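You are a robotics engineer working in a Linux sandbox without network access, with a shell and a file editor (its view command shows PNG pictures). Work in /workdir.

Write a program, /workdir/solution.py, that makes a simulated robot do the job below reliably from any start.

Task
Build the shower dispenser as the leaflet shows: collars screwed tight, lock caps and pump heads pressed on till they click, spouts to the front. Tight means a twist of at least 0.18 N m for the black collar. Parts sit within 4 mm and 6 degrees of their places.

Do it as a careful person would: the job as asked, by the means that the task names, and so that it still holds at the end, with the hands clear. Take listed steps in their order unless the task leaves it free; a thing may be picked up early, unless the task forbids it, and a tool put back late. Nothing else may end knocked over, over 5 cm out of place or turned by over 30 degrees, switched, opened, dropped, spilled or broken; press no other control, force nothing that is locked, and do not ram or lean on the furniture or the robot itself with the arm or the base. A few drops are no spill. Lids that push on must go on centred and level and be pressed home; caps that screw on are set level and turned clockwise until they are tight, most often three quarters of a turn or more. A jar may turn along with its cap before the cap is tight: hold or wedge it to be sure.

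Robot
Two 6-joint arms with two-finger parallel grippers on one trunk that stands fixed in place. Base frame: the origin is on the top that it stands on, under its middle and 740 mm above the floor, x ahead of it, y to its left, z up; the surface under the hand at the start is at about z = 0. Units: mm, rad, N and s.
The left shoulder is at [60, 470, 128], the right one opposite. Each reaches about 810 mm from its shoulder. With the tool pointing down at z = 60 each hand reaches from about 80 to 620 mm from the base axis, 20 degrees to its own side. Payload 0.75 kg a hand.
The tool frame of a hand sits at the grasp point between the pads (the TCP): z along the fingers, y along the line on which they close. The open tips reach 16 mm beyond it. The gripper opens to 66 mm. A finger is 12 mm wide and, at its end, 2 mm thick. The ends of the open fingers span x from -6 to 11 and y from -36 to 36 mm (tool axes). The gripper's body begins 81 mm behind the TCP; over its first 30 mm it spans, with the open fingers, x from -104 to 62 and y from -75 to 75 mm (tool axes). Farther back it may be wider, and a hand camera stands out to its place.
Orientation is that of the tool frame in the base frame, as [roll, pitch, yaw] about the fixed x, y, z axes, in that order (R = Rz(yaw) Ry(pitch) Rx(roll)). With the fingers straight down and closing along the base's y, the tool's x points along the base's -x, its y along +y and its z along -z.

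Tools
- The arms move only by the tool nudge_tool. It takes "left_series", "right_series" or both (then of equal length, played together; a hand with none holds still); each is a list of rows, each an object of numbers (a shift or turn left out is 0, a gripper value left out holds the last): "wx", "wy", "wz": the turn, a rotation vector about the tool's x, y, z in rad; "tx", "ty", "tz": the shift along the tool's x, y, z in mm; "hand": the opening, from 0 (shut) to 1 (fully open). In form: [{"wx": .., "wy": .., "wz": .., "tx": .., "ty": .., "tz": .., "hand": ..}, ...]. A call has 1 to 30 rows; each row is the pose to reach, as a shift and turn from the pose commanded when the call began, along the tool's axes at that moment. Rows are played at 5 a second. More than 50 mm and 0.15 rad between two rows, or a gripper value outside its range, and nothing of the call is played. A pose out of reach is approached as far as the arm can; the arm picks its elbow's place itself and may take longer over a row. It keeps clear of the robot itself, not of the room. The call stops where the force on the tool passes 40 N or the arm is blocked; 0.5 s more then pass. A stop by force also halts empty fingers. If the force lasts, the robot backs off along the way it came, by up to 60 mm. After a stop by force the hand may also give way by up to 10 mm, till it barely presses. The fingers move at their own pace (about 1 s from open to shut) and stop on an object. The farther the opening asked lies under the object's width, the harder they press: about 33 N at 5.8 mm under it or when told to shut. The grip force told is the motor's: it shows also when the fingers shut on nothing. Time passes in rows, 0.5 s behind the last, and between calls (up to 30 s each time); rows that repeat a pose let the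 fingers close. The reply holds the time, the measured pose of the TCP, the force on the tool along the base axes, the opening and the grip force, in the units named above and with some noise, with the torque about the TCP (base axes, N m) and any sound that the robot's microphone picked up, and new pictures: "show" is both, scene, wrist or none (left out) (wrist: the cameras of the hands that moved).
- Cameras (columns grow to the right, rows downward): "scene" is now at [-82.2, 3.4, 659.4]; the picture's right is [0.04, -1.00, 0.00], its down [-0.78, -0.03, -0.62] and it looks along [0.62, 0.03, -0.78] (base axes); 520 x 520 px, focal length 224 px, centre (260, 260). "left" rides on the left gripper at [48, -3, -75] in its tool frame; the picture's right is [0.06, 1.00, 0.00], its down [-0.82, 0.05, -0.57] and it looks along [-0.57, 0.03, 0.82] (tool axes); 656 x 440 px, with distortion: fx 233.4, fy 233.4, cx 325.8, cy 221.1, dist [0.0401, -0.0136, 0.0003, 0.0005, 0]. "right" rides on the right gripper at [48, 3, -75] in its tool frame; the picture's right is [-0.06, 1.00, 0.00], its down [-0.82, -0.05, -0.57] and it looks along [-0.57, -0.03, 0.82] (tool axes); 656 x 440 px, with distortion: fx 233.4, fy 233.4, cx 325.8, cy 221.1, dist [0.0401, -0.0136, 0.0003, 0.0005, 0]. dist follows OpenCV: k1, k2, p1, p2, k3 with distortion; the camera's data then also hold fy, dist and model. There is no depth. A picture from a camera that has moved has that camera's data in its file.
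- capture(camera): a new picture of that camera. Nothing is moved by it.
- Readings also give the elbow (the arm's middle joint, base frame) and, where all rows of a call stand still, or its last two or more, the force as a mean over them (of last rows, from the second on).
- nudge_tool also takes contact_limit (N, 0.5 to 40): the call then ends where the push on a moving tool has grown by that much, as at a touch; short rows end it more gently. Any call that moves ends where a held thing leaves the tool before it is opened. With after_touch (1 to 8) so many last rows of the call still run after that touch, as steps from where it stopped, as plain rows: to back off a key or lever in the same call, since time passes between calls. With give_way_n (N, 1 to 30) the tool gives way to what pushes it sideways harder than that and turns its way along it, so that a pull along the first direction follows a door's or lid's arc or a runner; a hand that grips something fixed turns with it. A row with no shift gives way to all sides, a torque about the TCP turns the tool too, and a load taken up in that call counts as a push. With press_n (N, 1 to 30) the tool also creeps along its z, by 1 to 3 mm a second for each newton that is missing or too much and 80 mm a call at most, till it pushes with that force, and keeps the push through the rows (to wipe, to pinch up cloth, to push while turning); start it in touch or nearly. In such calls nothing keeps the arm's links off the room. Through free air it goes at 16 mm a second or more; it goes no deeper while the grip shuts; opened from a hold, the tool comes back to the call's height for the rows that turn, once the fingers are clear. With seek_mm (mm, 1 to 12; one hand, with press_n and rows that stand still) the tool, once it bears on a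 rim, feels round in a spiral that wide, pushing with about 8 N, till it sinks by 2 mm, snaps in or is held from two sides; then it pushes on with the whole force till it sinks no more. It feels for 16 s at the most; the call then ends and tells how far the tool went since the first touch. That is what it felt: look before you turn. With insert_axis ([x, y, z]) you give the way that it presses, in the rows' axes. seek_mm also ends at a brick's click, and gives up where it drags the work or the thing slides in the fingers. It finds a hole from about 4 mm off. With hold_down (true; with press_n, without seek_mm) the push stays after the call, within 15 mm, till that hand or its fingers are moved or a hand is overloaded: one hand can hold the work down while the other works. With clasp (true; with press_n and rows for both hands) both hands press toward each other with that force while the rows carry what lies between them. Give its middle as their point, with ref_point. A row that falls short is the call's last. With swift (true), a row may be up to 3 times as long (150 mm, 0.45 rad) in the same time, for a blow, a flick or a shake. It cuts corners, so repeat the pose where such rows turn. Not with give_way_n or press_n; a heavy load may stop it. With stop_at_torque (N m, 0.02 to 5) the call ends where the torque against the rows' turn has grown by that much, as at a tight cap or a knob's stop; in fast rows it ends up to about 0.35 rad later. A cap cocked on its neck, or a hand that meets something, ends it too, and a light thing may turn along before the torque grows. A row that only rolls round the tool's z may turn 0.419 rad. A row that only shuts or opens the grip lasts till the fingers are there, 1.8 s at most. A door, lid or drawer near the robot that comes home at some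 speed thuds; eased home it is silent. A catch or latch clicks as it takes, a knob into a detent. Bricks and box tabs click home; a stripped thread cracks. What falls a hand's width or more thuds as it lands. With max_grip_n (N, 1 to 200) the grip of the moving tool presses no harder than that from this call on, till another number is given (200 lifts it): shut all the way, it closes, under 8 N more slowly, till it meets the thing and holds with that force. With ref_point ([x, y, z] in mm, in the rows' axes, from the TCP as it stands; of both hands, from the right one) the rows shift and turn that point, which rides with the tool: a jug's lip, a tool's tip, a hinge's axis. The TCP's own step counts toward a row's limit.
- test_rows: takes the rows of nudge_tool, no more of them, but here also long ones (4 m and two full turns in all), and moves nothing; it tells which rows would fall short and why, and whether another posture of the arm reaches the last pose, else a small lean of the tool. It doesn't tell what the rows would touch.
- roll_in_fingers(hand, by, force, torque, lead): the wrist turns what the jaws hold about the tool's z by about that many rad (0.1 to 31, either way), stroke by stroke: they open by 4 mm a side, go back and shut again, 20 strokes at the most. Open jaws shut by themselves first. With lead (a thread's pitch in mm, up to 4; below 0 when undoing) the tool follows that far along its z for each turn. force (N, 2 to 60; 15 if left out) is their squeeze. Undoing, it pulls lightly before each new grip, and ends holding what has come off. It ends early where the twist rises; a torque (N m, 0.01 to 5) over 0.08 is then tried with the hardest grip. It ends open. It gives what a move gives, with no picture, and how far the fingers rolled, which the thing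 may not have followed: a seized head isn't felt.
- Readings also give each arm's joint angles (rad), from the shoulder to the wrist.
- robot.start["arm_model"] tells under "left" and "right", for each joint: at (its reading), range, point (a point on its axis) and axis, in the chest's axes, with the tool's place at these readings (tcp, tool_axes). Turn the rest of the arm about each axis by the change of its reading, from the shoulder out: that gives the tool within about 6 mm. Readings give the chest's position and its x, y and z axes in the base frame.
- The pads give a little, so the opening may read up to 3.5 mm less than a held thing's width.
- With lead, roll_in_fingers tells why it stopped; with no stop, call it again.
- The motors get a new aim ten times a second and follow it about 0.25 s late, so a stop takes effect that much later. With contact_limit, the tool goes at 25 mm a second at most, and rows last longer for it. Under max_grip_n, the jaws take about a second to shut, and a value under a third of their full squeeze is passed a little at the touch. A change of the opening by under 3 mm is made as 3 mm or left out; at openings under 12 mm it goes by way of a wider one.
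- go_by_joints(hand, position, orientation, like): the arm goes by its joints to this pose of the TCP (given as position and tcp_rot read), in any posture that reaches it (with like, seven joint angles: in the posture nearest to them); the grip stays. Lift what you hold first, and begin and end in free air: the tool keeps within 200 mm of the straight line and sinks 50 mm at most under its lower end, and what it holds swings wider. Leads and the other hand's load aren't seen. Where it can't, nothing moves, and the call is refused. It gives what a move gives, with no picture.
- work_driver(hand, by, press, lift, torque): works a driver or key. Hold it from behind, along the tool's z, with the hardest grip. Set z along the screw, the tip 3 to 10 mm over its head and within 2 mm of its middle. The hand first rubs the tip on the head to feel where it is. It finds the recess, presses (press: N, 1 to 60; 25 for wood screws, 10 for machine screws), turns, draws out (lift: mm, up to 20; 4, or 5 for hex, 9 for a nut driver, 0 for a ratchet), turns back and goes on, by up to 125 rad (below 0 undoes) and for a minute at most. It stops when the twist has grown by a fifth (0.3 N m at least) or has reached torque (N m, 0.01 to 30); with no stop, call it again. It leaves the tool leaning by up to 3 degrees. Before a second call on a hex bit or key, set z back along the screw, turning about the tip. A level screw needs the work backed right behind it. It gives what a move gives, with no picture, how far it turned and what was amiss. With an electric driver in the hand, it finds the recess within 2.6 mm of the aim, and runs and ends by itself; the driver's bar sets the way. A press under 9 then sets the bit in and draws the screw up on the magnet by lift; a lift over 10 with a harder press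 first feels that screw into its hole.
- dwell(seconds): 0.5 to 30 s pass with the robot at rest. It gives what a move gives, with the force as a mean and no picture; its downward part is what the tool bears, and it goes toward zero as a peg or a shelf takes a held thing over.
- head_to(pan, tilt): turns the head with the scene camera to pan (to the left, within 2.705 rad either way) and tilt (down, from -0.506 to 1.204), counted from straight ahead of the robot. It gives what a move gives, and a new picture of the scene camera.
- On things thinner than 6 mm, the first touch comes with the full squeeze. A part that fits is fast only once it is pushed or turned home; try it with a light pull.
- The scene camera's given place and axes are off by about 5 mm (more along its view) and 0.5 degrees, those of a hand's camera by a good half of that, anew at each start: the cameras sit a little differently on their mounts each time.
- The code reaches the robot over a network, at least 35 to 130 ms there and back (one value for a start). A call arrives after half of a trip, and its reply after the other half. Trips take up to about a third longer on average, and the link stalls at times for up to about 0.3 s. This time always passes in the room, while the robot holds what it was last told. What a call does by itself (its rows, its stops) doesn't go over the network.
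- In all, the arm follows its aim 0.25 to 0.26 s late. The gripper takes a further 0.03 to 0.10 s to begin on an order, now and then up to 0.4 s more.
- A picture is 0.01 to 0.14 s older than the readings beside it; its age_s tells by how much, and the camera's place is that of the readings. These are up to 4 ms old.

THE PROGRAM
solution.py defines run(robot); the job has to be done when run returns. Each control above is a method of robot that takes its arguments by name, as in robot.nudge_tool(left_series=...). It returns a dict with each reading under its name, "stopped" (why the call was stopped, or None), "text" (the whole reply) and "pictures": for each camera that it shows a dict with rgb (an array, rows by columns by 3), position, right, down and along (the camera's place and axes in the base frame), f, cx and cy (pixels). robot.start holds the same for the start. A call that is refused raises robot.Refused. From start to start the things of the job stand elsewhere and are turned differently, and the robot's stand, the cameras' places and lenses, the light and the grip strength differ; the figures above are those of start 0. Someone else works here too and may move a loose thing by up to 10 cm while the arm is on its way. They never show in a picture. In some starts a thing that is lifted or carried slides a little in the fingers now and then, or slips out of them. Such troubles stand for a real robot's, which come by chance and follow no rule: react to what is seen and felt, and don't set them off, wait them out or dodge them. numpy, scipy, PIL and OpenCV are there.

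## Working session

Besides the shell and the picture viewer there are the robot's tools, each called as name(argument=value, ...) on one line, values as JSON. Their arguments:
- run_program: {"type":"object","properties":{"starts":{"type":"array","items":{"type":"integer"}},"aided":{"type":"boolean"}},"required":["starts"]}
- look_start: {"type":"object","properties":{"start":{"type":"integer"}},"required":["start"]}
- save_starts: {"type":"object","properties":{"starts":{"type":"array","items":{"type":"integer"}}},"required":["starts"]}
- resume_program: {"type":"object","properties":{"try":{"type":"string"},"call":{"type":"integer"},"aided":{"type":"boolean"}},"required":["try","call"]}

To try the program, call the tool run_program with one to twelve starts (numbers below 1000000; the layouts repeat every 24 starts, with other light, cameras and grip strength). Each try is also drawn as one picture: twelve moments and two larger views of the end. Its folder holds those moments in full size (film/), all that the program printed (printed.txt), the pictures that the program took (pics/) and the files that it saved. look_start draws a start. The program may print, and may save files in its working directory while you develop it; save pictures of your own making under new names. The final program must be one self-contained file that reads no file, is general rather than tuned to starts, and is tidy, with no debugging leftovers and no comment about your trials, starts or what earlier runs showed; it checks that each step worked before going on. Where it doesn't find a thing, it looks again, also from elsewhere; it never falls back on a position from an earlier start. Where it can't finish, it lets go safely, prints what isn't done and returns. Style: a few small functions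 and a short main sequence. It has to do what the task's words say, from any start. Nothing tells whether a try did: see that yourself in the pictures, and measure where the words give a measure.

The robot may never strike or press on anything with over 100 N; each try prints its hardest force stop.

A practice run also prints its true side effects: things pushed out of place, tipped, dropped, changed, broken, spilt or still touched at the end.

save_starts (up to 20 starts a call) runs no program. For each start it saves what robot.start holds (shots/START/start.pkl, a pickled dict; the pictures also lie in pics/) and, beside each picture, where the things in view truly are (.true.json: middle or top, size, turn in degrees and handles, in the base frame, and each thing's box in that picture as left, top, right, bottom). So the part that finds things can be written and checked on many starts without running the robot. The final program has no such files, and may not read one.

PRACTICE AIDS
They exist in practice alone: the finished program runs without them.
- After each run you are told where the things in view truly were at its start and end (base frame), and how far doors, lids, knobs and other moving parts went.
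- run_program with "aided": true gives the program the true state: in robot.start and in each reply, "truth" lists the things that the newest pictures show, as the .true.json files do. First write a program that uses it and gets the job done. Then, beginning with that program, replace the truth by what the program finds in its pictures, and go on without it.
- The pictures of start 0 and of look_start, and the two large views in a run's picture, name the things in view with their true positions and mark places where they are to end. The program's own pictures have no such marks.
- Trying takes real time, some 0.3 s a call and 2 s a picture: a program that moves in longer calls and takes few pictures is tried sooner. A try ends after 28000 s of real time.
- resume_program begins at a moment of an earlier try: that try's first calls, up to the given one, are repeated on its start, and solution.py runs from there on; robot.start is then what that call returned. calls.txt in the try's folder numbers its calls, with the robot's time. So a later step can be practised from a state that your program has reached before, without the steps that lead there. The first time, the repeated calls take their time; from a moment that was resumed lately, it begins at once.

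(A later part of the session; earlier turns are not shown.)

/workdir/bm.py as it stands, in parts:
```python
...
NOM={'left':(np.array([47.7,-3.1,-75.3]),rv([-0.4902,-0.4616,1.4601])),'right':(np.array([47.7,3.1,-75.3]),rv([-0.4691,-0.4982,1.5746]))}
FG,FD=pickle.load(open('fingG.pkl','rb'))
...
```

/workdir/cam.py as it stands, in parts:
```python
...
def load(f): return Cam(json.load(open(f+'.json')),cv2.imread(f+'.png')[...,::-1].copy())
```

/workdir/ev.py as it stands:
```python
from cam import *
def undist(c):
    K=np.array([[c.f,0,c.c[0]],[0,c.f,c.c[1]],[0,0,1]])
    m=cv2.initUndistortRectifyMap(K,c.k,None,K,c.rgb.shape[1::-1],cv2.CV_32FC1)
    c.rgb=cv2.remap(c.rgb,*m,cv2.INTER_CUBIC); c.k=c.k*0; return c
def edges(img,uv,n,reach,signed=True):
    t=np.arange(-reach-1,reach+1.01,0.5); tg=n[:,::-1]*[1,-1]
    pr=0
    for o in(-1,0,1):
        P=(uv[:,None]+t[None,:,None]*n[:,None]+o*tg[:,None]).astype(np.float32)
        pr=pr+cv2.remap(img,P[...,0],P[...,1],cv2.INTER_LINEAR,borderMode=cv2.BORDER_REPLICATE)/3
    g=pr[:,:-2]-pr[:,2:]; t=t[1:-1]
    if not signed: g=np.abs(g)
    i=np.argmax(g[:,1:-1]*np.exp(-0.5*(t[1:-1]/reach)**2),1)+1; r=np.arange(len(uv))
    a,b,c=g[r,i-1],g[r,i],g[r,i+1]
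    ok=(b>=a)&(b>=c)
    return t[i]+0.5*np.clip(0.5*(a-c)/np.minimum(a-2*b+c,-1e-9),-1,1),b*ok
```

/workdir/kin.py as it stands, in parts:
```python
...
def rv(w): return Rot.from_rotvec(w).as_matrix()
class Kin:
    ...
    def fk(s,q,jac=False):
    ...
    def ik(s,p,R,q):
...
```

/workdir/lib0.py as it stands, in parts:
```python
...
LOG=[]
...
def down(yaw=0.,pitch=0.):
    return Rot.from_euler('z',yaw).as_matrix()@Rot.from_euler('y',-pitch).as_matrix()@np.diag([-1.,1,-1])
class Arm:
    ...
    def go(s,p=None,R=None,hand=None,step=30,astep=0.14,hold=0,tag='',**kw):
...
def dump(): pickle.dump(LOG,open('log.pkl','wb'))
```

```bash
cd /workdir; cat > t8.py <<'E'
from bm import *
PAR,V=pickle.load(open('baseV2.pkl','rb'))
print(PAR)
ST={s:pickle.load(open(f'shots/{s}/start.pkl','rb')) for s in(0,6)}
V=[v for v in V if v['n']/v['N']>.68]
for v in V:
    s,h=v['key'];k=Kin(ST[s],h);c=v['c'];v['k']=k
    pn,Rn=NOM[h];d=FD[v['key']];pm,Rm=pn+d[:3],rv(d[3:])@Rn
    # read tool pose through the camera's given pose
    Rr=c.R@Rn.T;pr=np.array(v['rep'][h+'_position'])
    v['q']=k.ik(pr,Rr,np.array(v['rep'][h+'_joint angles'])[J]) if v['rep'][h+'_joint angles'][3]>.5 else np.array(v['rep'][h+'_joint angles'])[J]
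    v['pr'],v['Rr']=pr,Rr
    Rc=rv(v['d'][3:])@c.R;pc=c.p+v['d'][:3]+[340,0,0]
    v['Rt']=Rc@Rm.T;v['pt']=pc-v['Rt']@pm;v['pm']=pm
    v['e']=np.r_[v['pt']-pr,Rot.from_matrix(v['Rt']@Rr.T).as_rotvec()]
    _,_,Jm,A,P=k.fk(v['q'],True);v['J']=Jm
    v['ax']=A
for key in sorted({v['key'] for v in V}):
    print(key)
    for v in V:
        if v['key']==key: print(v['q'],'tcp err',v['e'][:3].round(1),np.degrees(v['e'][3:]).round(1),'F',v['rep'][key[1]+'_force'], 'dq',(1000*np.linalg.solve(v['J'],v['e'])).round(0))
pickle.dump(V,open('baseV3.pkl','wb'))
E
python3 t8.py
```

```text
[-52.34  43.45 144.72   4.84  29.28  30.91  77.39 123.77   7.55  85.77   3.8  102.06  29.21]
(0, 'left')
[1.04 0.85 0.26 0.01 2.04 1.04] tcp err [ 6.5 -8.1 -7.4] [-1.8 -1.9  2. ] F [-3.0, 4.4, -1.3] dq [   2.  -87.  200.  -14. -156.   29.]
[1.04 0.41 1.25 0.   1.52 1.03] tcp err [ 5.5 -8.  -9.7] [-1.1 -2.2  1.6] F [6.2, -12.0, 1.7] dq [  8.  13.  11. -22. -60.  39.]
[1.12 0.95 0.25 0.01 1.95 1.12] tcp err [ 4.8 -6.9 -9.5] [-1.2 -2.2  1.9] F [-2.1, 5.7, -0.8] dq [   7. -142.  317.  -27. -211.   29.]
[1.11 0.54 1.18 0.   1.47 1.11] tcp err [ 5.9 -6.6 -8.7] [-1.1 -2.1  1.6] F [6.4, -12.0, 0.7] dq [  4.  12.   8. -23. -54.  35.]
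[0.92 0.84 0.53 0.25 1.96 1.  ] tcp err [  3.1  -6.3 -11.5] [-0.4 -2.2  2.2] F [-10.6, 13.9, -4.6] dq [  9. -23.  74. -28. -88.  22.]
[ 1.22  0.44  1.25 -0.28  1.41  1.25] tcp err [ 5.  -7.8 -8.1] [-1.8 -1.9  1. ] F [5.1, -12.1, 1.5] dq [  5.  13.  12. -25. -56.  42.]
[ 1.01  0.63  0.85 -0.    1.67  1.7 ] tcp err [  3.4  -6.  -10. ] [-0.8 -2.3  1.7] F [-7.5, 12.7, -5.2] dq [ 11.  -4.  40. -27. -70.  38.]
[ 1.01  0.64  0.84 -0.    1.68  2.5 ] tcp err [  2.4  -5.2 -10. ] [-0.8 -2.2  1.8] F [0.3, -1.7, 2.0] dq [ 11.  -8.  47. -25. -71.  40.]
[ 1.01  0.64  0.84 -0.    1.68  0.31] tcp err [  4.2  -7.7 -10.1] [-1.1 -2.   1.8] F [-2.5, 5.2, -0.6] dq [  8.   5.  24. -19. -64.  38.]
[ 1.01  0.64  0.84 -0.    1.68 -0.48] tcp err [ 2.1 -8.6 -9.7] [-1.  -2.1  1.8] F [-3.2, 3.7, -0.6] dq [ 13.   3.  27. -21. -64.  43.]
[ 0.93  0.17  1.59 -0.    1.41  0.92] tcp err [  5.8 -10.5  -9.6] [-0.9 -2.5  1.5] F [5.7, -8.7, 1.6] dq [ 16.  19.   5. -24. -63.  48.]
[1.13 0.93 0.28 0.   1.93 1.12] tcp err [ 4.9 -6.5 -7.4] [-1.6 -2.3  1.9] F [-2.4, 7.0, -2.1] dq [   6. -121.  266.  -26. -188.   29.]
[ 0.7  -0.06  1.61  0.01  1.52 -0.1 ] tcp err [  4.8 -12.4 -11. ] [-1.1 -2.2  1.8] F [6.8, -6.3, 1.6] dq [ 26.  10.  27. -15. -79.  57.]
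[ 1.17  0.17  1.33 -0.    1.65  1.17] tcp err [  7.3 -10.5 -11.3] [-1.1 -1.7  1.8] F [-2.6, 9.3, -5.1] dq [  3.  22.   8. -19. -58.  33.]
(0, 'right')
[ 0.99  0.5   0.97 -0.01  1.69  0.99] tcp err [10.9 -0.4 -9.7] [-1.7 -1.   0.6] F [-4.0, -6.3, -5.7] dq [ -6.  35. -26. -32.   5. -20.]
[ 1.05  0.7   0.86 -0.01  1.59  1.04] tcp err [10.7 -2.3 -7.2] [-1.8 -1.3  0.7] F [-8.0, -15.6, -3.7] dq [ -6.  33. -36. -35.  18. -20.]
[ 0.99  0.25  1.6  -0.01  1.31  0.99] tcp err [11.4  2.4 -7.6] [-1.8 -1.4  1.2] F [5.8, 10.8, 0.5] dq [ -1.  42. -34. -39.   5. -11.]
[1.04 0.85 0.31 0.01 2.02 1.04] tcp err [  8.6  -4.5 -17.9] [-3.  -0.   0.2] F [-5.0, -9.6, -4.7] dq [ -8.  43. -18. -30.  21. -23.]
[1.06 0.91 0.23 0.01 2.03 1.06] tcp err [ 9.1 -3.6 -9. ] [-1.3 -1.3  0.1] F [-1.3, -2.2, 2.0] dq [  -7.  -97.  227.  -35. -120.  -24.]
[0.94 0.32 1.29 0.01 1.59 0.93] tcp err [ 9.6  1.2 -9.9] [-1.7 -1.4  0.8] F [8.2, 12.4, 3.6] dq [  1.  33. -17. -38.  -6. -12.]
[1.04 0.43 1.22 0.01 1.53 1.04] tcp err [12.  -0.4 -8.4] [-1.7 -1.1  0.9] F [-6.6, -11.7, -3.1] dq [ -9.  37. -30. -32.  10. -22.]
[0.86 0.89 0.34 0.27 2.13 0.97] tcp err [  6.3  -1.6 -13.4] [-2.2 -0.3  0.4] F [-9.7, -10.8, -3.7] dq [  -0.   76. -101.  -26.   54.   -3.]
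[ 1.15  0.37  1.25 -0.26  1.46  1.16] tcp err [13.  -0.1 -7.5] [-1.8 -1.2  0.6] F [6.8, 14.0, 3.7] dq [-13.  33. -22. -30.   2. -24.]
[0.94 0.59 0.82 0.   1.76 0.24] tcp err [ 8.1  0.7 -9.1] [-1.6 -1.   0.4] F [-8.2, -9.1, -3.3] dq [ -0.  35. -29. -31.   7. -13.]
[ 0.94  0.6   0.8   0.    1.77 -0.55] tcp err [ 7.1  1.3 -9.5] [-1.7 -0.6  0.5] F [-10.7, -15.6, -6.2] dq [  1.  40. -36. -27.  14. -12.]
[0.94 0.61 0.8  0.   1.77 1.63] tcp err [ 8.  -0.9 -9.3] [-2.1 -1.1  0.5] F [0.2, 0.0, -0.4] dq [  1.  34. -27. -38.  11. -15.]
[0.94 0.61 0.8  0.   1.77 2.44] tcp err [ 7.5 -2.1 -9.5] [-2.1 -0.8  0.6] F [-0.2, -0.7, 0.0] dq [ -2.  30. -20. -33.  11. -17.]
[1.01 0.9  0.25 0.01 2.02 1.96] tcp err [  6.4  -4.9 -10.7] [-1.9 -1.1  0.2] F [-3.4, -6.7, -1.5] dq [  -2. -115.  268.  -38. -136.  -21.]
[ 1.3  -0.09  1.79  0.01  1.47  2.24] tcp err [17.4  1.2 -7.9] [-1.7 -1.3  1. ] F [3.7, 9.0, 3.2] dq [-31.  37. -14. -32.   0. -45.]
[ 1.35 -0.21  1.67 -0.09  1.72  1.48] tcp err [ 19.3   4.2 -10.2] [-1.5 -1.2  0.5] F [0.8, 0.7, -5.0] dq [-43.  37.   0. -29. -21. -53.]
[1.28 0.47 0.77 0.01 1.92 2.21] tcp err [ 16.3  -2.4 -11. ] [-1.7 -1.   0.3] F [-2.6, -10.4, -5.4] dq [-23.  19.   8. -28.  -3. -37.]
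(6, 'left')
[ 1.03  0.83  0.3  -0.01  2.02  1.03] tcp err [ 7.1 -1.8 -3.7] [-2.1 -0.2  1.9] F [-5.1, 8.6, -4.1] dq [ -16.  -87.  184.   18. -130.   26.]
[1.03 0.4  1.26 0.   1.52 1.03] tcp err [ 7.7 -3.6 -4.7] [-1.8  0.3  2.4] F [7.4, -12.1, 2.3] dq [-19.  10.  -1.  21. -33.  20.]
[ 1.13  0.95  0.26 -0.    1.96  1.12] tcp err [ 7.4 -1.1 -4. ] [-1.6  0.1  2. ] F [-2.2, 5.5, -0.2] dq [ -16. -117.  247.   15. -155.   24.]
[0.92 0.86 0.49 0.26 1.98 1.  ] tcp err [ 5.1 -2.3 -4.8] [-1.2 -0.2  2.2] F [-12.1, 15.1, -5.7] dq [-11. -17.  47.  10. -55.  17.]
[ 1.22  0.43  1.24 -0.28  1.4   1.25] tcp err [ 7.5 -2.1 -4.2] [-2.2  0.5  2. ] F [5.3, -13.4, 2.6] dq [-21.   1.  10.  19. -40.  24.]
[ 1.01  0.63  0.85 -0.    1.68  1.71] tcp err [ 4.4 -1.2 -5.2] [-1.5 -0.4  2.2] F [-10.0, 15.1, -6.0] dq [-10. -12.  37.   9. -51.  29.]
[1.01 0.63 0.85 0.   1.68 2.5 ] tcp err [ 4.2 -0.5 -4.7] [-1.5  0.3  2.2] F [-2.0, 5.7, -0.4] dq [-13.  -9.  30.  18. -41.  27.]
[1.01 0.63 0.85 0.   1.68 0.31] tcp err [ 6.1 -3.1 -4.7] [-2.   0.3  2.2] F [-3.8, 4.8, -1.0] dq [-16.   1.  13.  23. -40.  25.]
[ 1.01  0.63  0.84  0.    1.68 -0.49] tcp err [ 4.1 -4.  -4.6] [-1.9  0.3  2.2] F [0.2, 0.9, 0.8] dq [-11.   1.  14.  23. -40.  30.]
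[0.93 0.17 1.59 0.   1.42 0.92] tcp err [ 7.  -6.2 -6.2] [-1.8 -0.2  2.4] F [2.8, -4.5, -0.7] dq [-13.  16.  -2.  17. -41.  25.]
[1.13 0.94 0.26 0.   1.96 1.13] tcp err [ 7.7 -1.1 -1.7] [-2. -0.  2.] F [-3.3, 6.2, -2.4] dq [ -17. -134.  273.   16. -171.   24.]
[ 0.69 -0.07  1.6   0.01  1.53 -0.11] tcp err [  8.9 -10.7  -6.2] [-1.5  0.5  2.3] F [7.5, -6.6, 2.9] dq [ -6.  37. -21.  23. -27.  34.]
[1.17 0.17 1.33 0.   1.66 1.16] tcp err [10.9 -4.2 -6. ] [-1.6  0.9  2.2] F [-3.1, 10.4, -5.9] dq [-34.  14.   1.  26. -35.   7.]
(6, 'right')
[1.04 0.88 0.23 0.01 2.06 1.04] tcp err [ 4.4  7.6 -5.7] [ 2.9 -0.3  1.5] F [-3.2, -4.2, 0.2] dq [  -8. -238.  496.   22. -304.  -27.]
[1.05 0.9  0.23 0.01 2.05 1.05] tcp err [ 4.3  7.2 -9.3] [2.1 0.2 1.5] F [-1.2, -2.8, 0.3] dq [  -8. -208.  450.   21. -273.  -27.]
[0.93 0.31 1.28 0.   1.61 0.93] tcp err [ 2.4  9.  -9.5] [ 2.9 -0.6  1. ] F [6.8, 10.0, 3.1] dq [ -1.  -2.  33.  20. -78. -19.]
[1.03 0.43 1.2  0.   1.55 1.03] tcp err [ 3.4  7.  -7.7] [ 2.7 -0.2  0.9] F [-4.6, -9.5, -1.6] dq [ -8.  -1.  27.  21. -68. -25.]
[ 1.14  0.35  1.27 -0.26  1.47  1.15] tcp err [ 3.   6.8 -9.2] [2.1 0.4 1.4] F [1.0, 0.5, -3.3] dq [ -9.   2.  24.  22. -65. -19.]
[ 0.94  0.6   0.79 -0.    1.79  0.24] tcp err [ 0.2  7.7 -8.6] [ 2.6 -0.6  1.2] F [-9.8, -11.2, -5.8] dq [  2. -22.  66.  18. -87. -16.]
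[ 0.93  0.6   0.78  0.    1.79 -0.56] tcp err [ 0.7  8.5 -8.4] [ 2.4 -0.1  1.2] F [-3.3, -4.5, -0.7] dq [ -0.  -8.  42.  23. -69. -17.]
[0.93 0.61 0.78 0.   1.79 1.63] tcp err [ 1.   5.8 -8. ] [ 2.7 -0.6  1.2] F [4.8, 6.7, 4.1] dq [ -2. -28.  75.  20. -91. -20.]
[0.93 0.61 0.78 0.   1.79 2.42] tcp err [ 0.7  4.9 -8.1] [ 2.7 -0.4  1.2] F [-5.5, -7.4, -3.9] dq [ -4. -32.  83.  22. -93. -22.]
[1.   0.89 0.25 0.01 2.03 1.96] tcp err [ 1.6  5.5 -6. ] [ 2.9 -0.7  1.5] F [-3.1, -4.3, -1.3] dq [  -3. -412.  843.   16. -480.  -25.]
[ 1.29 -0.09  1.77  0.01  1.5   2.25] tcp err [ 4.3 10.  -8.2] [2.3 0.6 0.8] F [2.6, 7.8, 2.9] dq [-17.  14.  11.  20. -61. -33.]
[ 1.34 -0.21  1.64 -0.09  1.75  1.48] tcp err [  7.   11.6 -11.7] [2.4 1.1 1.4] F [0.9, 0.0, -5.5] dq [-32.  12.  25.  27. -78. -46.]
[1.27 0.48 0.74 0.   1.95 2.22] tcp err [  4.9   4.6 -11.1] [2.5 0.5 1.5] F [-4.9, -14.0, -8.0] dq [ -16.  -35.   98.   22. -102.  -35.]
```

```bash
cd /workdir; cat > t9.py <<'E'
from bm import *
V=pickle.load(open('baseV3.pkl','rb'))
keys=sorted({v['key'] for v in V})
def model(v,x,g):
    k=v['k'];q=v['q'];p,R,Jm,A,P=k.fk(q,True)
    F=np.array(v['rep'][v['key'][1]+'_force'])
    tau=-(Jm[2]-Jm[2,4]*0)/500   # lever of a load at the TCP
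    dq=x[:6]+g[2:8]*tau
    sg=np.tanh(Jm[:3].T@F/1000/1.0)
    dq=dq+g[8:14]*sg
    e=Jm@dq
    e[:3]+=x[6:9]+R@x[9:12]; 
    e[:3]+=np.cross(x[12:15],p-P[0]); e[3:]+=x[12:15]
    e[:3]+=[g[0],0,0]
    # to camera
    pc=R@v['pm']; e[:3]+=np.cross(e[3:],pc)
    m=v['e'].copy(); m[:3]+=np.cross(m[3:],pc); m[:3]+=g[1]*(v['pt']+pc-[340,0,0])
    return e-m
def run(sx,sg,name):
    def r(z):
        o=[]
        for v in V:
            x=z[14:].reshape(4,15)[keys.index(v['key'])]*sx
            C=v['cov']*2+np.diag([.3,.3,.3,.001,.001,.001])**2
            o.append(np.linalg.solve(np.linalg.cholesky(C),model(v,x,z[:14]*sg)))
        return np.r_[np.concatenate(o),z]
    s=least_squares(r,np.zeros(74),loss='soft_l1')
    X=s.x[14:].reshape(4,15)*sx;g=s.x[:14]*sg
    E=np.array([model(v,X[keys.index(v['key'])],g) for v in V])
    # error of where the base appears from the hand
    Eb=np.array([e[:3]+np.cross(e[3:],np.array([340,0,60])-v['pt']-v['Rt']@v['pm']) for e,v in zip(E,V)])
    print(name,'cost',round(s.cost),'rms',E.std(0)*[1,1,1,57,57,57],'at base',Eb.std(0),'g',g[:2]*[1,100],g[2:]*1000)
    for k,x in zip(keys,X): print('  ',k,x[:6]*1000,x[6:12],x[12:]*1000)
    return Eb,E
o=1e-9
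run(np.r_[[.05]*6,[o]*9],np.r_[10,.02,[o]*12],'offsets')
run(np.r_[[.05]*6,[5]*3,[o]*6],np.r_[10,.02,[o]*12],'offsets+shift')
run(np.r_[[.05]*6,[o]*3,[5]*3,[o]*3],np.r_[10,.02,[o]*12],'offsets+tool')
run(np.r_[[.05]*6,[5]*6,[.01]*3],np.r_[10,.02,[.02]*6,[o]*6],'all+sag')
Eb,E=run(np.r_[[.05]*6,[5]*6,[.01]*3],np.r_[10,.02,[.02]*6,[.01]*6],'all+sag+play')
for v,e,b in zip(V,E,Eb): print(v['key'],b.round(1),np.degrees(e[3:]).round(1))
E
time python3 t9.py | head -60
```

```text
offsets cost 380 rms [1.48 1.11 1.52 0.31 0.34 0.07] at base [0.82 1.2  1.61] g [2.1  3.52] [-0.  0. -0.  0. -0. -0. -0.  0.  0.  0.  0. -0.]
   (0, 'left') [ 11.89  -4.46  13.22 -18.06 -42.41  40.73] [ 0.  0.  0.  0. -0.  0.] [ 0. -0.  0.]
   (0, 'right') [ -0.9   16.92 -24.96 -32.18  22.94 -14.59] [-0. -0. -0.  0.  0.  0.] [-0. -0.  0.]
   (6, 'left') [ -8.12 -12.97   9.22  16.29 -22.5   32.03] [ 0. -0.  0.  0. -0.  0.] [-0.  0. -0.]
   (6, 'right') [ -0.86 -15.89  23.58  22.26 -46.4  -18.19] [-0. -0.  0. -0. -0. -0.] [ 0. -0. -0.]
offsets+shift cost 303 rms [1.23 0.61 1.54 0.29 0.31 0.07] at base [0.72 0.96 1.56] g [1.23 3.44] [-0.  0. -0. -0. -0.  0.  0.  0.  0. -0.  0.  0.]
   (0, 'left') [  3.07  -3.49   7.96 -19.87 -39.21  32.02] [-3.67 -2.07 -1.3  -0.   -0.    0.  ] [ 0. -0.  0.]
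   (0, 'right') [  7.72   3.81 -11.45 -30.92  24.93  -6.29] [ 6.88  1.06 -2.23  0.    0.   -0.  ] [-0. -0. -0.]
   (6, 'left') [ -4.52 -11.92   7.03  16.82 -21.78  35.45] [ 2.39  1.34 -0.39  0.    0.    0.  ] [-0.  0.  0.]
   (6, 'right') [ -9.02  -9.72  14.21  21.37 -44.41 -26.3 ] [-3.63  0.66 -0.04  0.    0.   -0.  ] [ 0. -0.  0.]
offsets+tool cost 343 rms [1.46 1.05 1.47 0.3  0.34 0.06] at base [0.85 1.13 1.57] g [1.57 3.23] [-0.  0. -0.  0.  0. -0. -0. -0.  0.  0.  0. -0.]
   (0, 'left') [ 10.86  -4.29   9.98 -17.99 -39.29  39.62] [-0.   -0.   -0.   -0.34 -0.49  1.53] [ 0. -0.  0.]
   (0, 'right') [ -0.42  14.69 -16.41 -31.77  17.39 -14.18] [-0.    0.   -0.   -1.69  0.88 -0.91] [-0. -0.  0.]
   (6, 'left') [ -7.67 -12.1    6.23  16.13 -20.46  32.35] [-0.    0.    0.   -0.95  0.23  1.14] [-0.  0.  0.]
   (6, 'right') [ -2.08 -14.49  16.16  21.97 -40.73 -19.43] [-0.   -0.   -0.    0.31  0.42  2.35] [-0. -0.  0.]
all+sag cost 262 rms [1.22 0.73 1.57 0.28 0.29 0.05] at base [0.66 0.92 1.52] g [1.05 3.23] [ -0.    -0.72  14.51  13.94 -16.88  -0.01   0.     0.     0.    -0.     0.    -0.  ]
   (0, 'left') [  1.73   5.06  -1.59 -11.7  -40.63  31.21] [-2.85 -0.84 -0.18 -0.84 -0.32  1.15] [ -0.07 -12.64  -0.07]
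   (0, 'right') [  6.75   9.9  -19.19 -28.19  22.79  -6.69] [ 6.89  0.68 -0.41 -0.75  0.34  1.81] [ 2.2  -5.69  0.27]
   (6, 'left') [ -4.    -5.25  -3.62  14.54 -20.83  35.54] [ 1.57  1.22  0.25 -1.02 -0.23  0.83] [-5.45  1.2   0.16]
   (6, 'right') [ -8.69  -3.13   3.6   22.28 -43.67 -26.08] [-3.39  0.34  1.42 -0.19  0.54  2.12] [ 3.56 -3.32 -0.34]
all+sag+play cost 261 rms [1.23 0.72 1.57 0.28 0.29 0.05] at base [0.67 0.91 1.52] g [0.88 3.19] [ -0.    -1.74  14.28  14.92 -16.23  -0.01   0.09  -0.15   0.35   0.84   0.02  -0.18]
   (0, 'left') [  1.15   5.96  -0.89 -11.65 -41.55  30.59] [-2.99 -0.89  0.05 -0.87 -0.3   1.15] [  0.39 -12.48  -0.05]
   (0, 'right') [  6.82  10.14 -18.81 -28.36  22.15  -6.65] [ 6.97  0.64 -0.4  -0.79  0.29  1.71] [ 1.41 -4.97  0.27]
   (6, 'left') [ -4.49  -5.14  -3.08  14.54 -21.29  35.03] [ 1.52  1.1   0.25 -1.01 -0.2   0.81] [-4.67  1.64  0.18]
   (6, 'right') [ -8.55  -1.62   3.72  22.05 -44.12 -25.98] [-3.26  0.29  1.63 -0.23  0.52  2.24] [ 3.87 -3.21 -0.34]
(0, 'right') [-0.8 -0.3 -0. ] [-0.1  0.   0. ]
(0, 'right') [-0.4  0.1 -0.5] [0.  0.2 0. ]
(0, 'right') [ 0.7 -0.3  0.4] [0.1 0.4 0. ]
(0, 'right') [2.9 5.3 8.2] [ 1.4 -1.  -0. ]
(0, 'right') [-0.   0.3 -1.2] [-0.3  0.2  0. ]
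(0, 'right') [ 0.4 -0.2  0.6] [-0.1  0.5  0. ]
(0, 'right') [-0.2 -0.  -0.2] [-0.1 -0.   0. ]
(0, 'right') [1.6 1.4 3.4] [ 0.5 -0.6  0.1]
(0, 'right') [0.2 0.5 0.2] [ 0.1 -0.1 -0.1]
(0, 'right') [-0.  -0.3 -0.7] [-0.2  0.1  0.1]
(0, 'right') [ 0.1 -0.1 -0.4] [-0.1 -0.3  0. ]
(0, 'right') [ 0.1 -0.8  0.2] [ 0.3  0.2 -0. ]
(0, 'right') [-0.3 -0.6  0.3] [ 0.3 -0.1 -0.1]
(0, 'right') [1.  1.  0.9] [ 0.2  0.2 -0. ]
(0, 'right') [ 0.5  0.5 -0.2] [ 0.2 -0.2 -0. ]
(0, 'right') [ 0.  -0.   0.4] [ 0.1 -0.3  0. ]
(0, 'right') [-1.  -0.5 -0.4] [ 0.2 -0.4  0. ]
(0, 'left') [-1.9  1.9 -3.6] [ 0.6 -0.3  0. ]
(0, 'left') [-0.1  0.1  0.1] [ 0.  0. -0.]
(0, 'left') [-0.1  0.6 -0.5] [-0.   0.2  0. ]
(0, 'left') [ 0.1 -0.1  0.1] [-0. -0.  0.]
(0, 'left') [ 0.1 -0.7  0.5] [0.  0.  0.1]
(0, 'left') [ 0.1 -0.2 -0.1] [-0.   0.1 -0.1]
(0, 'left') [0.5 0.2 0.6] [-0.3  0.1  0. ]
(0, 'left') [0.2 0.2 0.6] [-0.3 -0.  -0.1]
(0, 'left') [-0.3 -0.5  0.5] [ 0.1 -0.2 -0.1]
(0, 'left') [-0.1 -0.5  0.1] [-0.  -0.1 -0.1]
(0, 'left') [-0.4  0.6  0.1] [-0.   0.2 -0. ]
(0, 'left') [-0.4  0.9 -2.5] [0.4 0.3 0. ]
(0, 'left') [-0.2 -0.  -1.4] [ 0.4 -0.1 -0.1]
(0, 'left') [ 0.1  0.1 -0.7] [-0.1 -0.4 -0.1]
(6, 'right') [-1.  -1.8 -2.3] [-0.3  0.1 -0. ]
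(6, 'right') [0.2 0.2 1.7] [ 0.5 -0.3 -0. ]
(6, 'right') [-0.5 -0.6  0.1] [-0.2  0.3 -0. ]
(6, 'right') [-0.6  0.1 -0.2] [-0.1  0.1 -0. ]
real	1m13.677s
user	1m18.979s
sys	0m0.203s
```

```bash
cd /workdir
cat > body.py <<'E'
def run(robot):
    L=Arm(robot,'left'); R=Arm(robot,'right')
    LOG.append(dict(tag='start',side='left',rep=robot.start,p=L.p,R=L.R))
    def log(A,tag): LOG.append(dict(tag=tag,side=A.side,p=A.p.copy(),R=A.R.copy(),rep=A.last))
    def byj(A,p,Rm):
        A.last=robot.go_by_joints(hand=A.side,position=list(map(float,p)),orientation=list(map(float,Rot.from_matrix(Rm).as_euler('xyz'))))
        A.p=np.array(p,float);A.R=Rm; log(A,'byj')
    byj(L,[300,300,250],down()); byj(R,[300,-300,250],down())
    K={A.side:Kin(robot.start,A.side) for A in(L,R)}
    rng=np.random.default_rng(1)
    for n in range(16):
        r=rng.uniform(280,520);a=rng.uniform(-0.3,0.75);z=rng.uniform(170,210);pit=rng.choice([0,0,0.5]);yaw=rng.uniform(-.5,.5)
        for A,sg in((L,1),(R,-1)):
            A.go([60+r*np.cos(a)*(0.8 if r*np.cos(a)>400 else 1),sg*(470-r*np.sin(a)),z],down(-sg*(a+yaw),pit),step=45,tag='far')
        s=rng.choice([-1,1],6)
        for sgn in(1,-1):
            ser={}
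            for A in(L,R):
                k=K[A.side];q=k.ik(A.p,A.R,np.array(A.last[A.side+'_joint angles'])[J]);rows=[]
                for f in(.5,.8,.9,1):
                    p,Rm=k.fk(q+f*sgn*s*np.array([.025,.065,.045,.025,.025,.025]))
                    rows.append(dict(zip(['tx','ty','tz','wx','wy','wz'],map(float,np.r_[A.R.T@(p-A.p),Rot.from_matrix(A.R.T@Rm).as_rotvec()]))))
                ser[A.side+'_series']=rows;A.p,A.R=p,Rm
            rep=robot.nudge_tool(**ser)
            for A in(L,R): A.last=rep;log(A,'near')
    # look at each other
    L.go([250,130,200],down(-1.57,0.9)); R.go([250,-130,200],down(0,0),hold=2); LOG.append(dict(tag='see',side='left',p=L.p,R=L.R,rep=robot.capture(camera='left')))
    L.go([300,300,250],down())
    # press on the table
    R.go([250,-40,100],down(0.5),hand=0); R.go([180,-30,60]); R.go([180,-30,0],step=5,tag='touch')
    k=K['right'];q0=k.ik(R.p,R.R,np.array(R.last['right_joint angles'])[J]);qm=np.array(R.last['right_joint angles'])[J]
    Jm=k.fk(qm,True)[2]
    for F in(5,10,15,20,10,0):
        R.go(*k.fk(q0-Jm[2]/1000*F/80),step=6,hold=3,tag='press%d'%F); print(R.last['text'][-330:-130])
    R.go([180,-30,60],down(0.5),tag='up'); R.go([180,-30,15],step=5,tag='touch')
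    R.go(hold=14,press_n=20,tag='press_n'); print(R.last['text'])
    R.go(hold=3,tag='after'); R.go(R.p+[0,0,60],tag='after'); R.go(R.p+[0,0,40],tag='after')
    byj(R,[180,-30,70],down(0.5))
    R.go([180,-30,-30],step=5,contact_limit=8,tag='cl'); print(R.last['text'])
    R.go(hold=3,tag='after'); R.go(R.p+[0,0,60],tag='after')
    dump()
E
(cat lib0.py; grep -v '^import\|^from' kin.py; cat body.py) > solution.py
```

```text
(no output)
```

run_program(starts=[0,6,18])

```text
start 0: the program ran to its end; ended at 150 s after 89 calls; force stops 2, the hardest at 50 N; side effects: none; picture: runs/006_start0/film.png
truly, at the start (base frame, mm): green dispenser bottle middle [473.0, 272.0, 53.0], turned -88.0 degrees; green name plate middle [319.0, 238.0, 22.0], turned -90.0 degrees; dip tube pump middle [434.0, -244.0, 71.0], turned -90.0 degrees; orange dispenser bottle middle [445.0, -16.0, 53.0], turned -125.0 degrees; orange name plate middle [319.0, 362.0, 22.0], turned -90.0 degrees; dip tube pump middle [434.0, -300.0, 71.0], turned -90.0 degrees; purple dispenser bottle middle [465.0, 151.0, 53.0], turned -81.0 degrees; purple name plate middle [319.0, 300.0, 22.0], turned -90.0 degrees; dip tube pump middle [434.0, -356.0, 71.0], turned -90.0 degrees; lock bar middle [239.0, 291.0, 16.0], turned -92.0 degrees; black collar middle [349.0, -251.0, 9.0], turned -113.0 degrees; pump head middle [146.0, -110.0, 11.0], turned -54.0 degrees; black collar middle [343.0, -327.0, 9.0], turned -87.0 degrees; pump head middle [161.0, -169.0, 11.0], turned -74.0 degrees; black collar middle [331.0, -413.0, 9.0], turned -141.0 degrees; pump head middle [127.0, -353.0, 11.0], turned -145.0 degrees
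truly, at the end (base frame, mm): green dispenser bottle middle [473.0, 272.0, 53.0], turned -88.0 degrees; green name plate middle [319.0, 238.0, 22.0], turned -90.0 degrees; dip tube pump middle [434.0, -244.0, 71.0], turned -90.0 degrees; orange dispenser bottle middle [445.0, -16.0, 53.0], turned -125.0 degrees; orange name plate middle [319.0, 362.0, 22.0], turned -90.0 degrees; dip tube pump middle [434.0, -300.0, 71.0], turned -90.0 degrees; purple dispenser bottle middle [465.0, 151.0, 53.0], turned -81.0 degrees; purple name plate middle [319.0, 300.0, 22.0], turned -90.0 degrees; dip tube pump middle [434.0, -356.0, 71.0], turned -90.0 degrees; lock bar middle [239.0, 291.0, 16.0], turned -92.0 degrees; black collar middle [349.0, -251.0, 9.0], turned -113.0 degrees; pump head middle [146.0, -110.0, 11.0], turned -54.0 degrees; black collar middle [343.0, -327.0, 9.0], turned -87.0 degrees; pump head middle [161.0, -169.0, 11.0], turned -74.0 degrees; black collar middle [331.0, -413.0, 9.0], turned -141.0 degrees; pump head middle [127.0, -353.0, 11.0], turned -145.0 degrees
oint angles: [0.62, -0.215, 0.0, 1.74, 0.002, 1.625, 0.611]
left_elbow: [55.8, 473.1, 434.0]
right_position: [193.8, 13.3, 33.8]
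right_tcp_rot: [2.99, 0.148, -2.655]
right_force: [0.6, 2.8, 3.1]
right_mean force: [0.54, 1.89, 3.74]
right_ft_torque: [-0.17, 0.1, -0.01]
right_width: 0.0
right_grip_force: 0.1
right_joint angles: [1.302, 0.485, 0.0, 1.56, -0.002, 0.885, 0.803]
right_elbow: [111.0, -284.9, 366.0]
right joints allow a turn about the tool's z of: [2.269, -3.84]
chest position: [0.1, 0.1, 127.9]
chest axes: [[1.0, 0.0, 0.0], [0.0, 1.0, 0.0], [0.0, 0.0, 1.0]]
head pan, tilt: [0.044, 0.899]
stops so far: 2, the hardest at 50 N
after right t 140.9 cmd [180. -30.  15.] err [13.7 42.9 18.1] [11.64 -3.35 -0.12] F [0.6, 1.1, 4.2] w 0.0 None real 1.6
after right t 141.9 cmd [180. -30.  75.] err [ 9.1 26.5 -7.2] [ 8.95 -2.64 -0.1 ] F [0.0, -0.8, -5.5] w 0.0 None real 1.0
after right t 143.0 cmd [180. -30. 115.] err [ 7.1 18.8 -8.2] [ 8.95 -2.64 -0.1 ] F [-0.2, -0.1, -5.2] w 0.0 None real 0.9
cl right t 147.3 cmd [180. -30. -30.] err [ 0.9 -0.3 47. ] [-0.28 -0.15 -0.02] F [-1.0, -4.9, -0.9] w 0.0 stopped in row 13 (right hand): the force on the tool changed by as much as was asked; the commanded pose now lies on the row's line, as far along as the tool got real 3.1
time: 147.3
left_position: [298.1, 300.0, 247.6]
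left_tcp_rot: [3.138, -0.007, 3.135]
left_force: [-0.6, -0.9, 0.6]
left_ft_torque: [0.0, -0.02, 0.02]
left_width: 66.1
left_grip_force: 0.2
left_joint angles: [0.62, -0.215, 0.0, 1.74, 0.002, 1.625, 0.611]
left_elbow: [55.8, 473.1, 434.0]
right_position: [180.9, -30.3, 17.0]
right_tcp_rot: [-3.136, 0.0, -2.642]
right_force: [-1.0, -4.9, -0.9]
right_ft_torque: [0.19, -0.01, -0.01]
right_width: 0.0
right_grip_force: 0.0
right_joint angles: [1.304, 0.497, 0.0, 1.585, -0.003, 1.065, 0.806]
right_elbow: [112.1, -282.0, 363.1]
right joints allow a turn about the tool's z of: [2.269, -3.84]
chest position: [0.1, 0.1, 127.9]
chest axes: [[1.0, 0.0, 0.0], [0.0, 1.0, 0.0], [0.0, 0.0, 1.0]]
head pan, tilt: [0.044, 0.899]
stops so far: 2, the hardest at 50 N
stopped in row 13 (right hand): the force on the tool changed by as much as was asked; the commanded pose now lies on the row's line, as far along as the tool got
after right t 148.7 cmd [180. -30. -30.] err [ 0.9 -0.1 47.1] [-0.28 -0.15 -0.02] F [-0.7, -3.3, -0.5] w 0.0 None real 1.7
after right t 149.7 cmd [180. -30.  30.] err [ 0.1 -3.4 32. ] [-2.12  0.35 -0.12] F [-1.0, -2.2, -5.4] w 0.0 None real 1.0

start 6: the program ran to its end; ended at 148 s after 89 calls; force stops 2, the hardest at 50 N; side effects: none; picture: runs/006_start6/film.png
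truly, at the start (base frame, mm): green dispenser bottle middle [454.0, 4.0, 53.0], turned 171.0 degrees; green name plate middle [319.0, 238.0, 22.0], turned -90.0 degrees; dip tube pump middle [434.0, -244.0, 71.0], turned -90.0 degrees; orange dispenser bottle middle [453.0, 116.0, 53.0], turned 57.0 degrees; orange name plate middle [319.0, 362.0, 22.0], turned -90.0 degrees; dip tube pump middle [434.0, -300.0, 71.0], turned -90.0 degrees; purple dispenser bottle middle [428.0, 344.0, 53.0], turned 121.0 degrees; purple name plate middle [319.0, 300.0, 22.0], turned -90.0 degrees; dip tube pump middle [434.0, -356.0, 71.0], turned -90.0 degrees; lock bar middle [239.0, 290.0, 16.0], turned -90.0 degrees; black collar middle [356.0, -200.0, 9.0], turned -96.0 degrees; pump head middle [197.0, -264.0, 11.0], turned -88.0 degrees; black collar middle [331.0, -294.0, 9.0], turned 0.0 degrees; pump head middle [131.0, -197.0, 11.0], turned -134.0 degrees; black collar middle [315.0, -373.0, 9.0], turned -75.0 degrees; pump head middle [177.0, -369.0, 11.0], turned -58.0 degrees
truly, at the end (base frame, mm): green dispenser bottle middle [454.0, 4.0, 53.0], turned 171.0 degrees; green name plate middle [319.0, 238.0, 22.0], turned -90.0 degrees; dip tube pump middle [434.0, -244.0, 71.0], turned -90.0 degrees; orange dispenser bottle middle [453.0, 116.0, 53.0], turned 57.0 degrees; orange name plate middle [319.0, 362.0, 22.0], turned -90.0 degrees; dip tube pump middle [434.0, -300.0, 71.0], turned -90.0 degrees; purple dispenser bottle middle [428.0, 344.0, 53.0], turned 121.0 degrees; purple name plate middle [319.0, 300.0, 22.0], turned -90.0 degrees; dip tube pump middle [434.0, -356.0, 71.0], turned -90.0 degrees; lock bar middle [239.0, 290.0, 16.0], turned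 -90.0 degrees; black collar middle [356.0, -200.0, 9.0], turned -96.0 degrees; pump head middle [197.0, -264.0, 11.0], turned -88.0 degrees; black collar middle [331.0, -294.0, 9.0], turned 0.0 degrees; pump head middle [131.0, -197.0, 11.0], turned -134.0 degrees; black collar middle [315.0, -373.0, 9.0], turned -75.0 degrees; pump head middle [177.0, -369.0, 11.0], turned -58.0 degrees
oint angles: [0.616, -0.209, 0.0, 1.742, 0.002, 1.623, 0.611]
left_elbow: [57.0, 472.0, 434.0]
right_position: [191.4, 11.7, 30.3]
right_tcp_rot: [2.985, 0.143, -2.653]
right_force: [-0.7, -0.2, 2.4]
right_mean force: [0.3, 1.19, 3.52]
right_ft_torque: [-0.28, 0.1, 0.0]
right_width: 0.0
right_grip_force: 0.0
right_joint angles: [1.302, 0.483, 0.0, 1.574, 0.007, 0.873, 0.798]
right_elbow: [111.0, -284.9, 366.1]
right joints allow a turn about the tool's z of: [2.269, -3.84]
chest position: [0.0, 0.0, 128.2]
chest axes: [[1.0, 0.0, 0.0], [0.0, 1.0, 0.0], [0.0, 0.0, 1.0]]
head pan, tilt: [0.0, 0.895]
stops so far: 2, the hardest at 50 N
after right t 139.7 cmd [180. -30.  15.] err [11.4 41.6 15. ] [11.71 -2.98 -0.01] F [-0.7, -0.9, 3.1] w 0.0 None real 1.3
after right t 140.6 cmd [180. -30.  75.] err [ 7.2 25.  -6.6] [ 9.87 -2.53 -0.03] F [0.5, 1.0, -4.3] w 0.0 None real 1.1
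after right t 141.6 cmd [180. -30. 115.] err [ 5.4 18.4 -6.5] [ 9.81 -2.43  0.02] F [0.2, -0.4, -4.6] w 0.0 None real 1.1
cl right t 145.7 cmd [180. -30. -30.] err [ 0.6 -1.3 45.8] [-0.54 -0.03 -0.02] F [-1.6, -6.8, -0.8] w 0.0 stopped in row 13 (right hand): the force on the tool changed by as much as was asked; the commanded pose now lies on the row's line, as far along as the tool got real 2.5
time: 145.7
left_position: [299.2, 300.5, 245.8]
left_tcp_rot: [3.137, -0.01, 3.138]
left_force: [0.1, 0.3, 0.1]
left_ft_torque: [0.02, -0.01, -0.02]
left_width: 66.1
left_grip_force: 0.1
left_joint angles: [0.616, -0.209, 0.0, 1.742, 0.002, 1.623, 0.611]
left_elbow: [57.0, 472.0, 434.0]
right_position: [180.6, -31.3, 15.8]
right_tcp_rot: [-3.133, -0.004, -2.642]
right_force: [-1.6, -6.8, -0.8]
right_ft_torque: [0.29, -0.03, 0.01]
right_width: 0.0
right_grip_force: 0.1
right_joint angles: [1.304, 0.497, 0.0, 1.588, -0.003, 1.065, 0.805]
right_elbow: [112.0, -281.0, 363.0]
right joints allow a turn about the tool's z of: [2.269, -3.84]
chest position: [0.0, 0.0, 128.2]
chest axes: [[1.0, 0.0, 0.0], [0.0, 1.0, 0.0], [0.0, 0.0, 1.0]]
head pan, tilt: [0.0, 0.895]
stops so far: 2, the hardest at 50 N
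stopped in row 13 (right hand): the force on the tool changed by as much as was asked; the commanded pose now lies on the row's line, as far along as the tool got
after right t 147.1 cmd [180. -30. -30.] err [ 0.6 -1.1 46. ] [-0.54 -0.03 -0.02] F [-0.8, -4.4, -1.0] w 0.0 None real 1.2
after right t 148.1 cmd [180. -30.  30.] err [ 0.3 -2.9 32. ] [-1.99  0.35 -0.01] F [0.4, -0.1, -4.8] w 0.0 None real 1.1

start 18: the program ran to its end; ended at 152 s after 89 calls; force stops 2, the hardest at 46 N; side effects: none; picture: runs/006_start18/film.png
truly, at the start (base frame, mm): green dispenser bottle middle [462.0, 29.0, 53.0], turned -165.0 degrees; green name plate middle [319.0, 238.0, 22.0], turned -90.0 degrees; dip tube pump middle [434.0, -244.0, 71.0], turned -90.0 degrees; orange dispenser bottle middle [406.0, 335.0, 53.0], turned 146.0 degrees; orange name plate middle [319.0, 362.0, 22.0], turned -90.0 degrees; dip tube pump middle [434.0, -300.0, 71.0], turned -90.0 degrees; purple dispenser bottle middle [393.0, 479.0, 53.0], turned 66.0 degrees; purple name plate middle [319.0, 300.0, 22.0], turned -90.0 degrees; dip tube pump middle [434.0, -356.0, 71.0], turned -90.0 degrees; lock bar middle [239.0, 290.0, 16.0], turned -90.0 degrees; black collar middle [330.0, -202.0, 9.0], turned -92.0 degrees; pump head middle [174.0, -194.0, 11.0], turned -121.0 degrees; black collar middle [277.0, -185.0, 9.0], turned -121.0 degrees; pump head middle [212.0, -290.0, 11.0], turned -84.0 degrees; black collar middle [372.0, -290.0, 9.0], turned -110.0 degrees; pump head middle [234.0, -372.0, 11.0], turned -121.0 degrees
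truly, at the end (base frame, mm): green dispenser bottle middle [462.0, 29.0, 53.0], turned -165.0 degrees; green name plate middle [319.0, 238.0, 22.0], turned -90.0 degrees; dip tube pump middle [434.0, -244.0, 71.0], turned -90.0 degrees; orange dispenser bottle middle [406.0, 335.0, 53.0], turned 146.0 degrees; orange name plate middle [319.0, 362.0, 22.0], turned -90.0 degrees; dip tube pump middle [434.0, -300.0, 71.0], turned -90.0 degrees; purple dispenser bottle middle [393.0, 479.0, 53.0], turned 66.0 degrees; purple name plate middle [319.0, 300.0, 22.0], turned -90.0 degrees; dip tube pump middle [434.0, -356.0, 71.0], turned -90.0 degrees; lock bar middle [239.0, 290.0, 16.0], turned -90.0 degrees; black collar middle [330.0, -202.0, 9.0], turned -92.0 degrees; pump head middle [174.0, -194.0, 11.0], turned -121.0 degrees; black collar middle [277.0, -185.0, 9.0], turned -121.0 degrees; pump head middle [212.0, -290.0, 11.0], turned -84.0 degrees; black collar middle [372.0, -290.0, 9.0], turned -110.0 degrees; pump head middle [234.0, -372.0, 11.0], turned -121.0 degrees
t angles: [0.616, -0.213, 0.0, 1.74, 0.005, 1.618, 0.616]
left_elbow: [56.0, 473.2, 434.1]
right_position: [191.9, 12.6, 29.9]
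right_tcp_rot: [2.992, 0.14, -2.652]
right_force: [0.5, 2.7, 3.4]
right_mean force: [1.05, 2.46, 3.94]
right_ft_torque: [-0.28, 0.06, -0.01]
right_width: 0.0
right_grip_force: 0.0
right_joint angles: [1.302, 0.49, 0.0, 1.56, 0.005, 0.885, 0.798]
right_elbow: [111.1, -282.7, 363.9]
right joints allow a turn about the tool's z of: [2.269, -3.84]
chest position: [0.0, -0.0, 128.0]
chest axes: [[1.0, 0.0, 0.0], [0.0, 1.0, 0.0], [0.0, 0.0, 1.0]]
head pan, tilt: [0.08, 0.99]
stops so far: 2, the hardest at 46 N
after right t 143.4 cmd [180. -30.  15.] err [11.8 42.3 14.4] [11.28 -2.88 -0.  ] F [1.4, 0.4, 3.6] w 0.0 None real 1.7
after right t 144.5 cmd [180. -30.  75.] err [ 6.5 25.6 -9.5] [ 8.97 -2.16  0.12] F [-1.1, -1.6, -4.8] w 0.0 None real 1.1
after right t 145.5 cmd [180. -30. 115.] err [  4.6  19.9 -11. ] [ 8.92 -2.18  0.23] F [-0.1, -0.8, -6.6] w 0.0 None real 1.1
cl right t 149.8 cmd [180. -30. -30.] err [ 0.3 -0.5 44. ] [-0.32  0.15 -0.14] F [-1.1, -5.2, -0.2] w 0.0 stopped in row 13 (right hand): the force on the tool changed by as much as was asked; the commanded pose now lies on the row's line, as far along as the tool got real 2.4
time: 149.8
left_position: [299.3, 299.5, 247.0]
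left_tcp_rot: [-3.14, -0.005, -3.142]
left_force: [0.3, 1.7, 0.0]
left_ft_torque: [-0.01, -0.01, 0.02]
left_width: 66.1
left_grip_force: 0.1
left_joint angles: [0.616, -0.213, 0.0, 1.74, 0.005, 1.618, 0.616]
left_elbow: [56.0, 473.2, 434.1]
right_position: [180.3, -30.5, 14.0]
right_tcp_rot: [-3.138, -0.005, -2.644]
right_force: [-1.1, -5.2, -0.2]
right_ft_torque: [0.31, 0.0, -0.03]
right_width: 0.0
right_grip_force: 0.1
right_joint angles: [1.304, 0.501, 0.0, 1.588, 0.003, 1.059, 0.803]
right_elbow: [111.9, -281.0, 362.0]
right joints allow a turn about the tool's z of: [2.269, -3.84]
chest position: [0.0, -0.0, 128.0]
chest axes: [[1.0, 0.0, 0.0], [0.0, 1.0, 0.0], [0.0, 0.0, 1.0]]
head pan, tilt: [0.08, 0.99]
stops so far: 2, the hardest at 46 N
stopped in row 13 (right hand): the force on the tool changed by as much as was asked; the commanded pose now lies on the row's line, as far along as the tool got
after right t 151.2 cmd [180. -30. -30.] err [ 0.2 -0.3 44.1] [-0.32  0.15 -0.14] F [-1.3, -3.5, -0.9] w 0.0 None real 1.8
after right t 152.2 cmd [180. -30.  30.] err [-1.2 -3.  29.2] [-2.11  0.68 -0.06] F [0.2, -1.4, -5.1] w 0.0 None real 1.1
```

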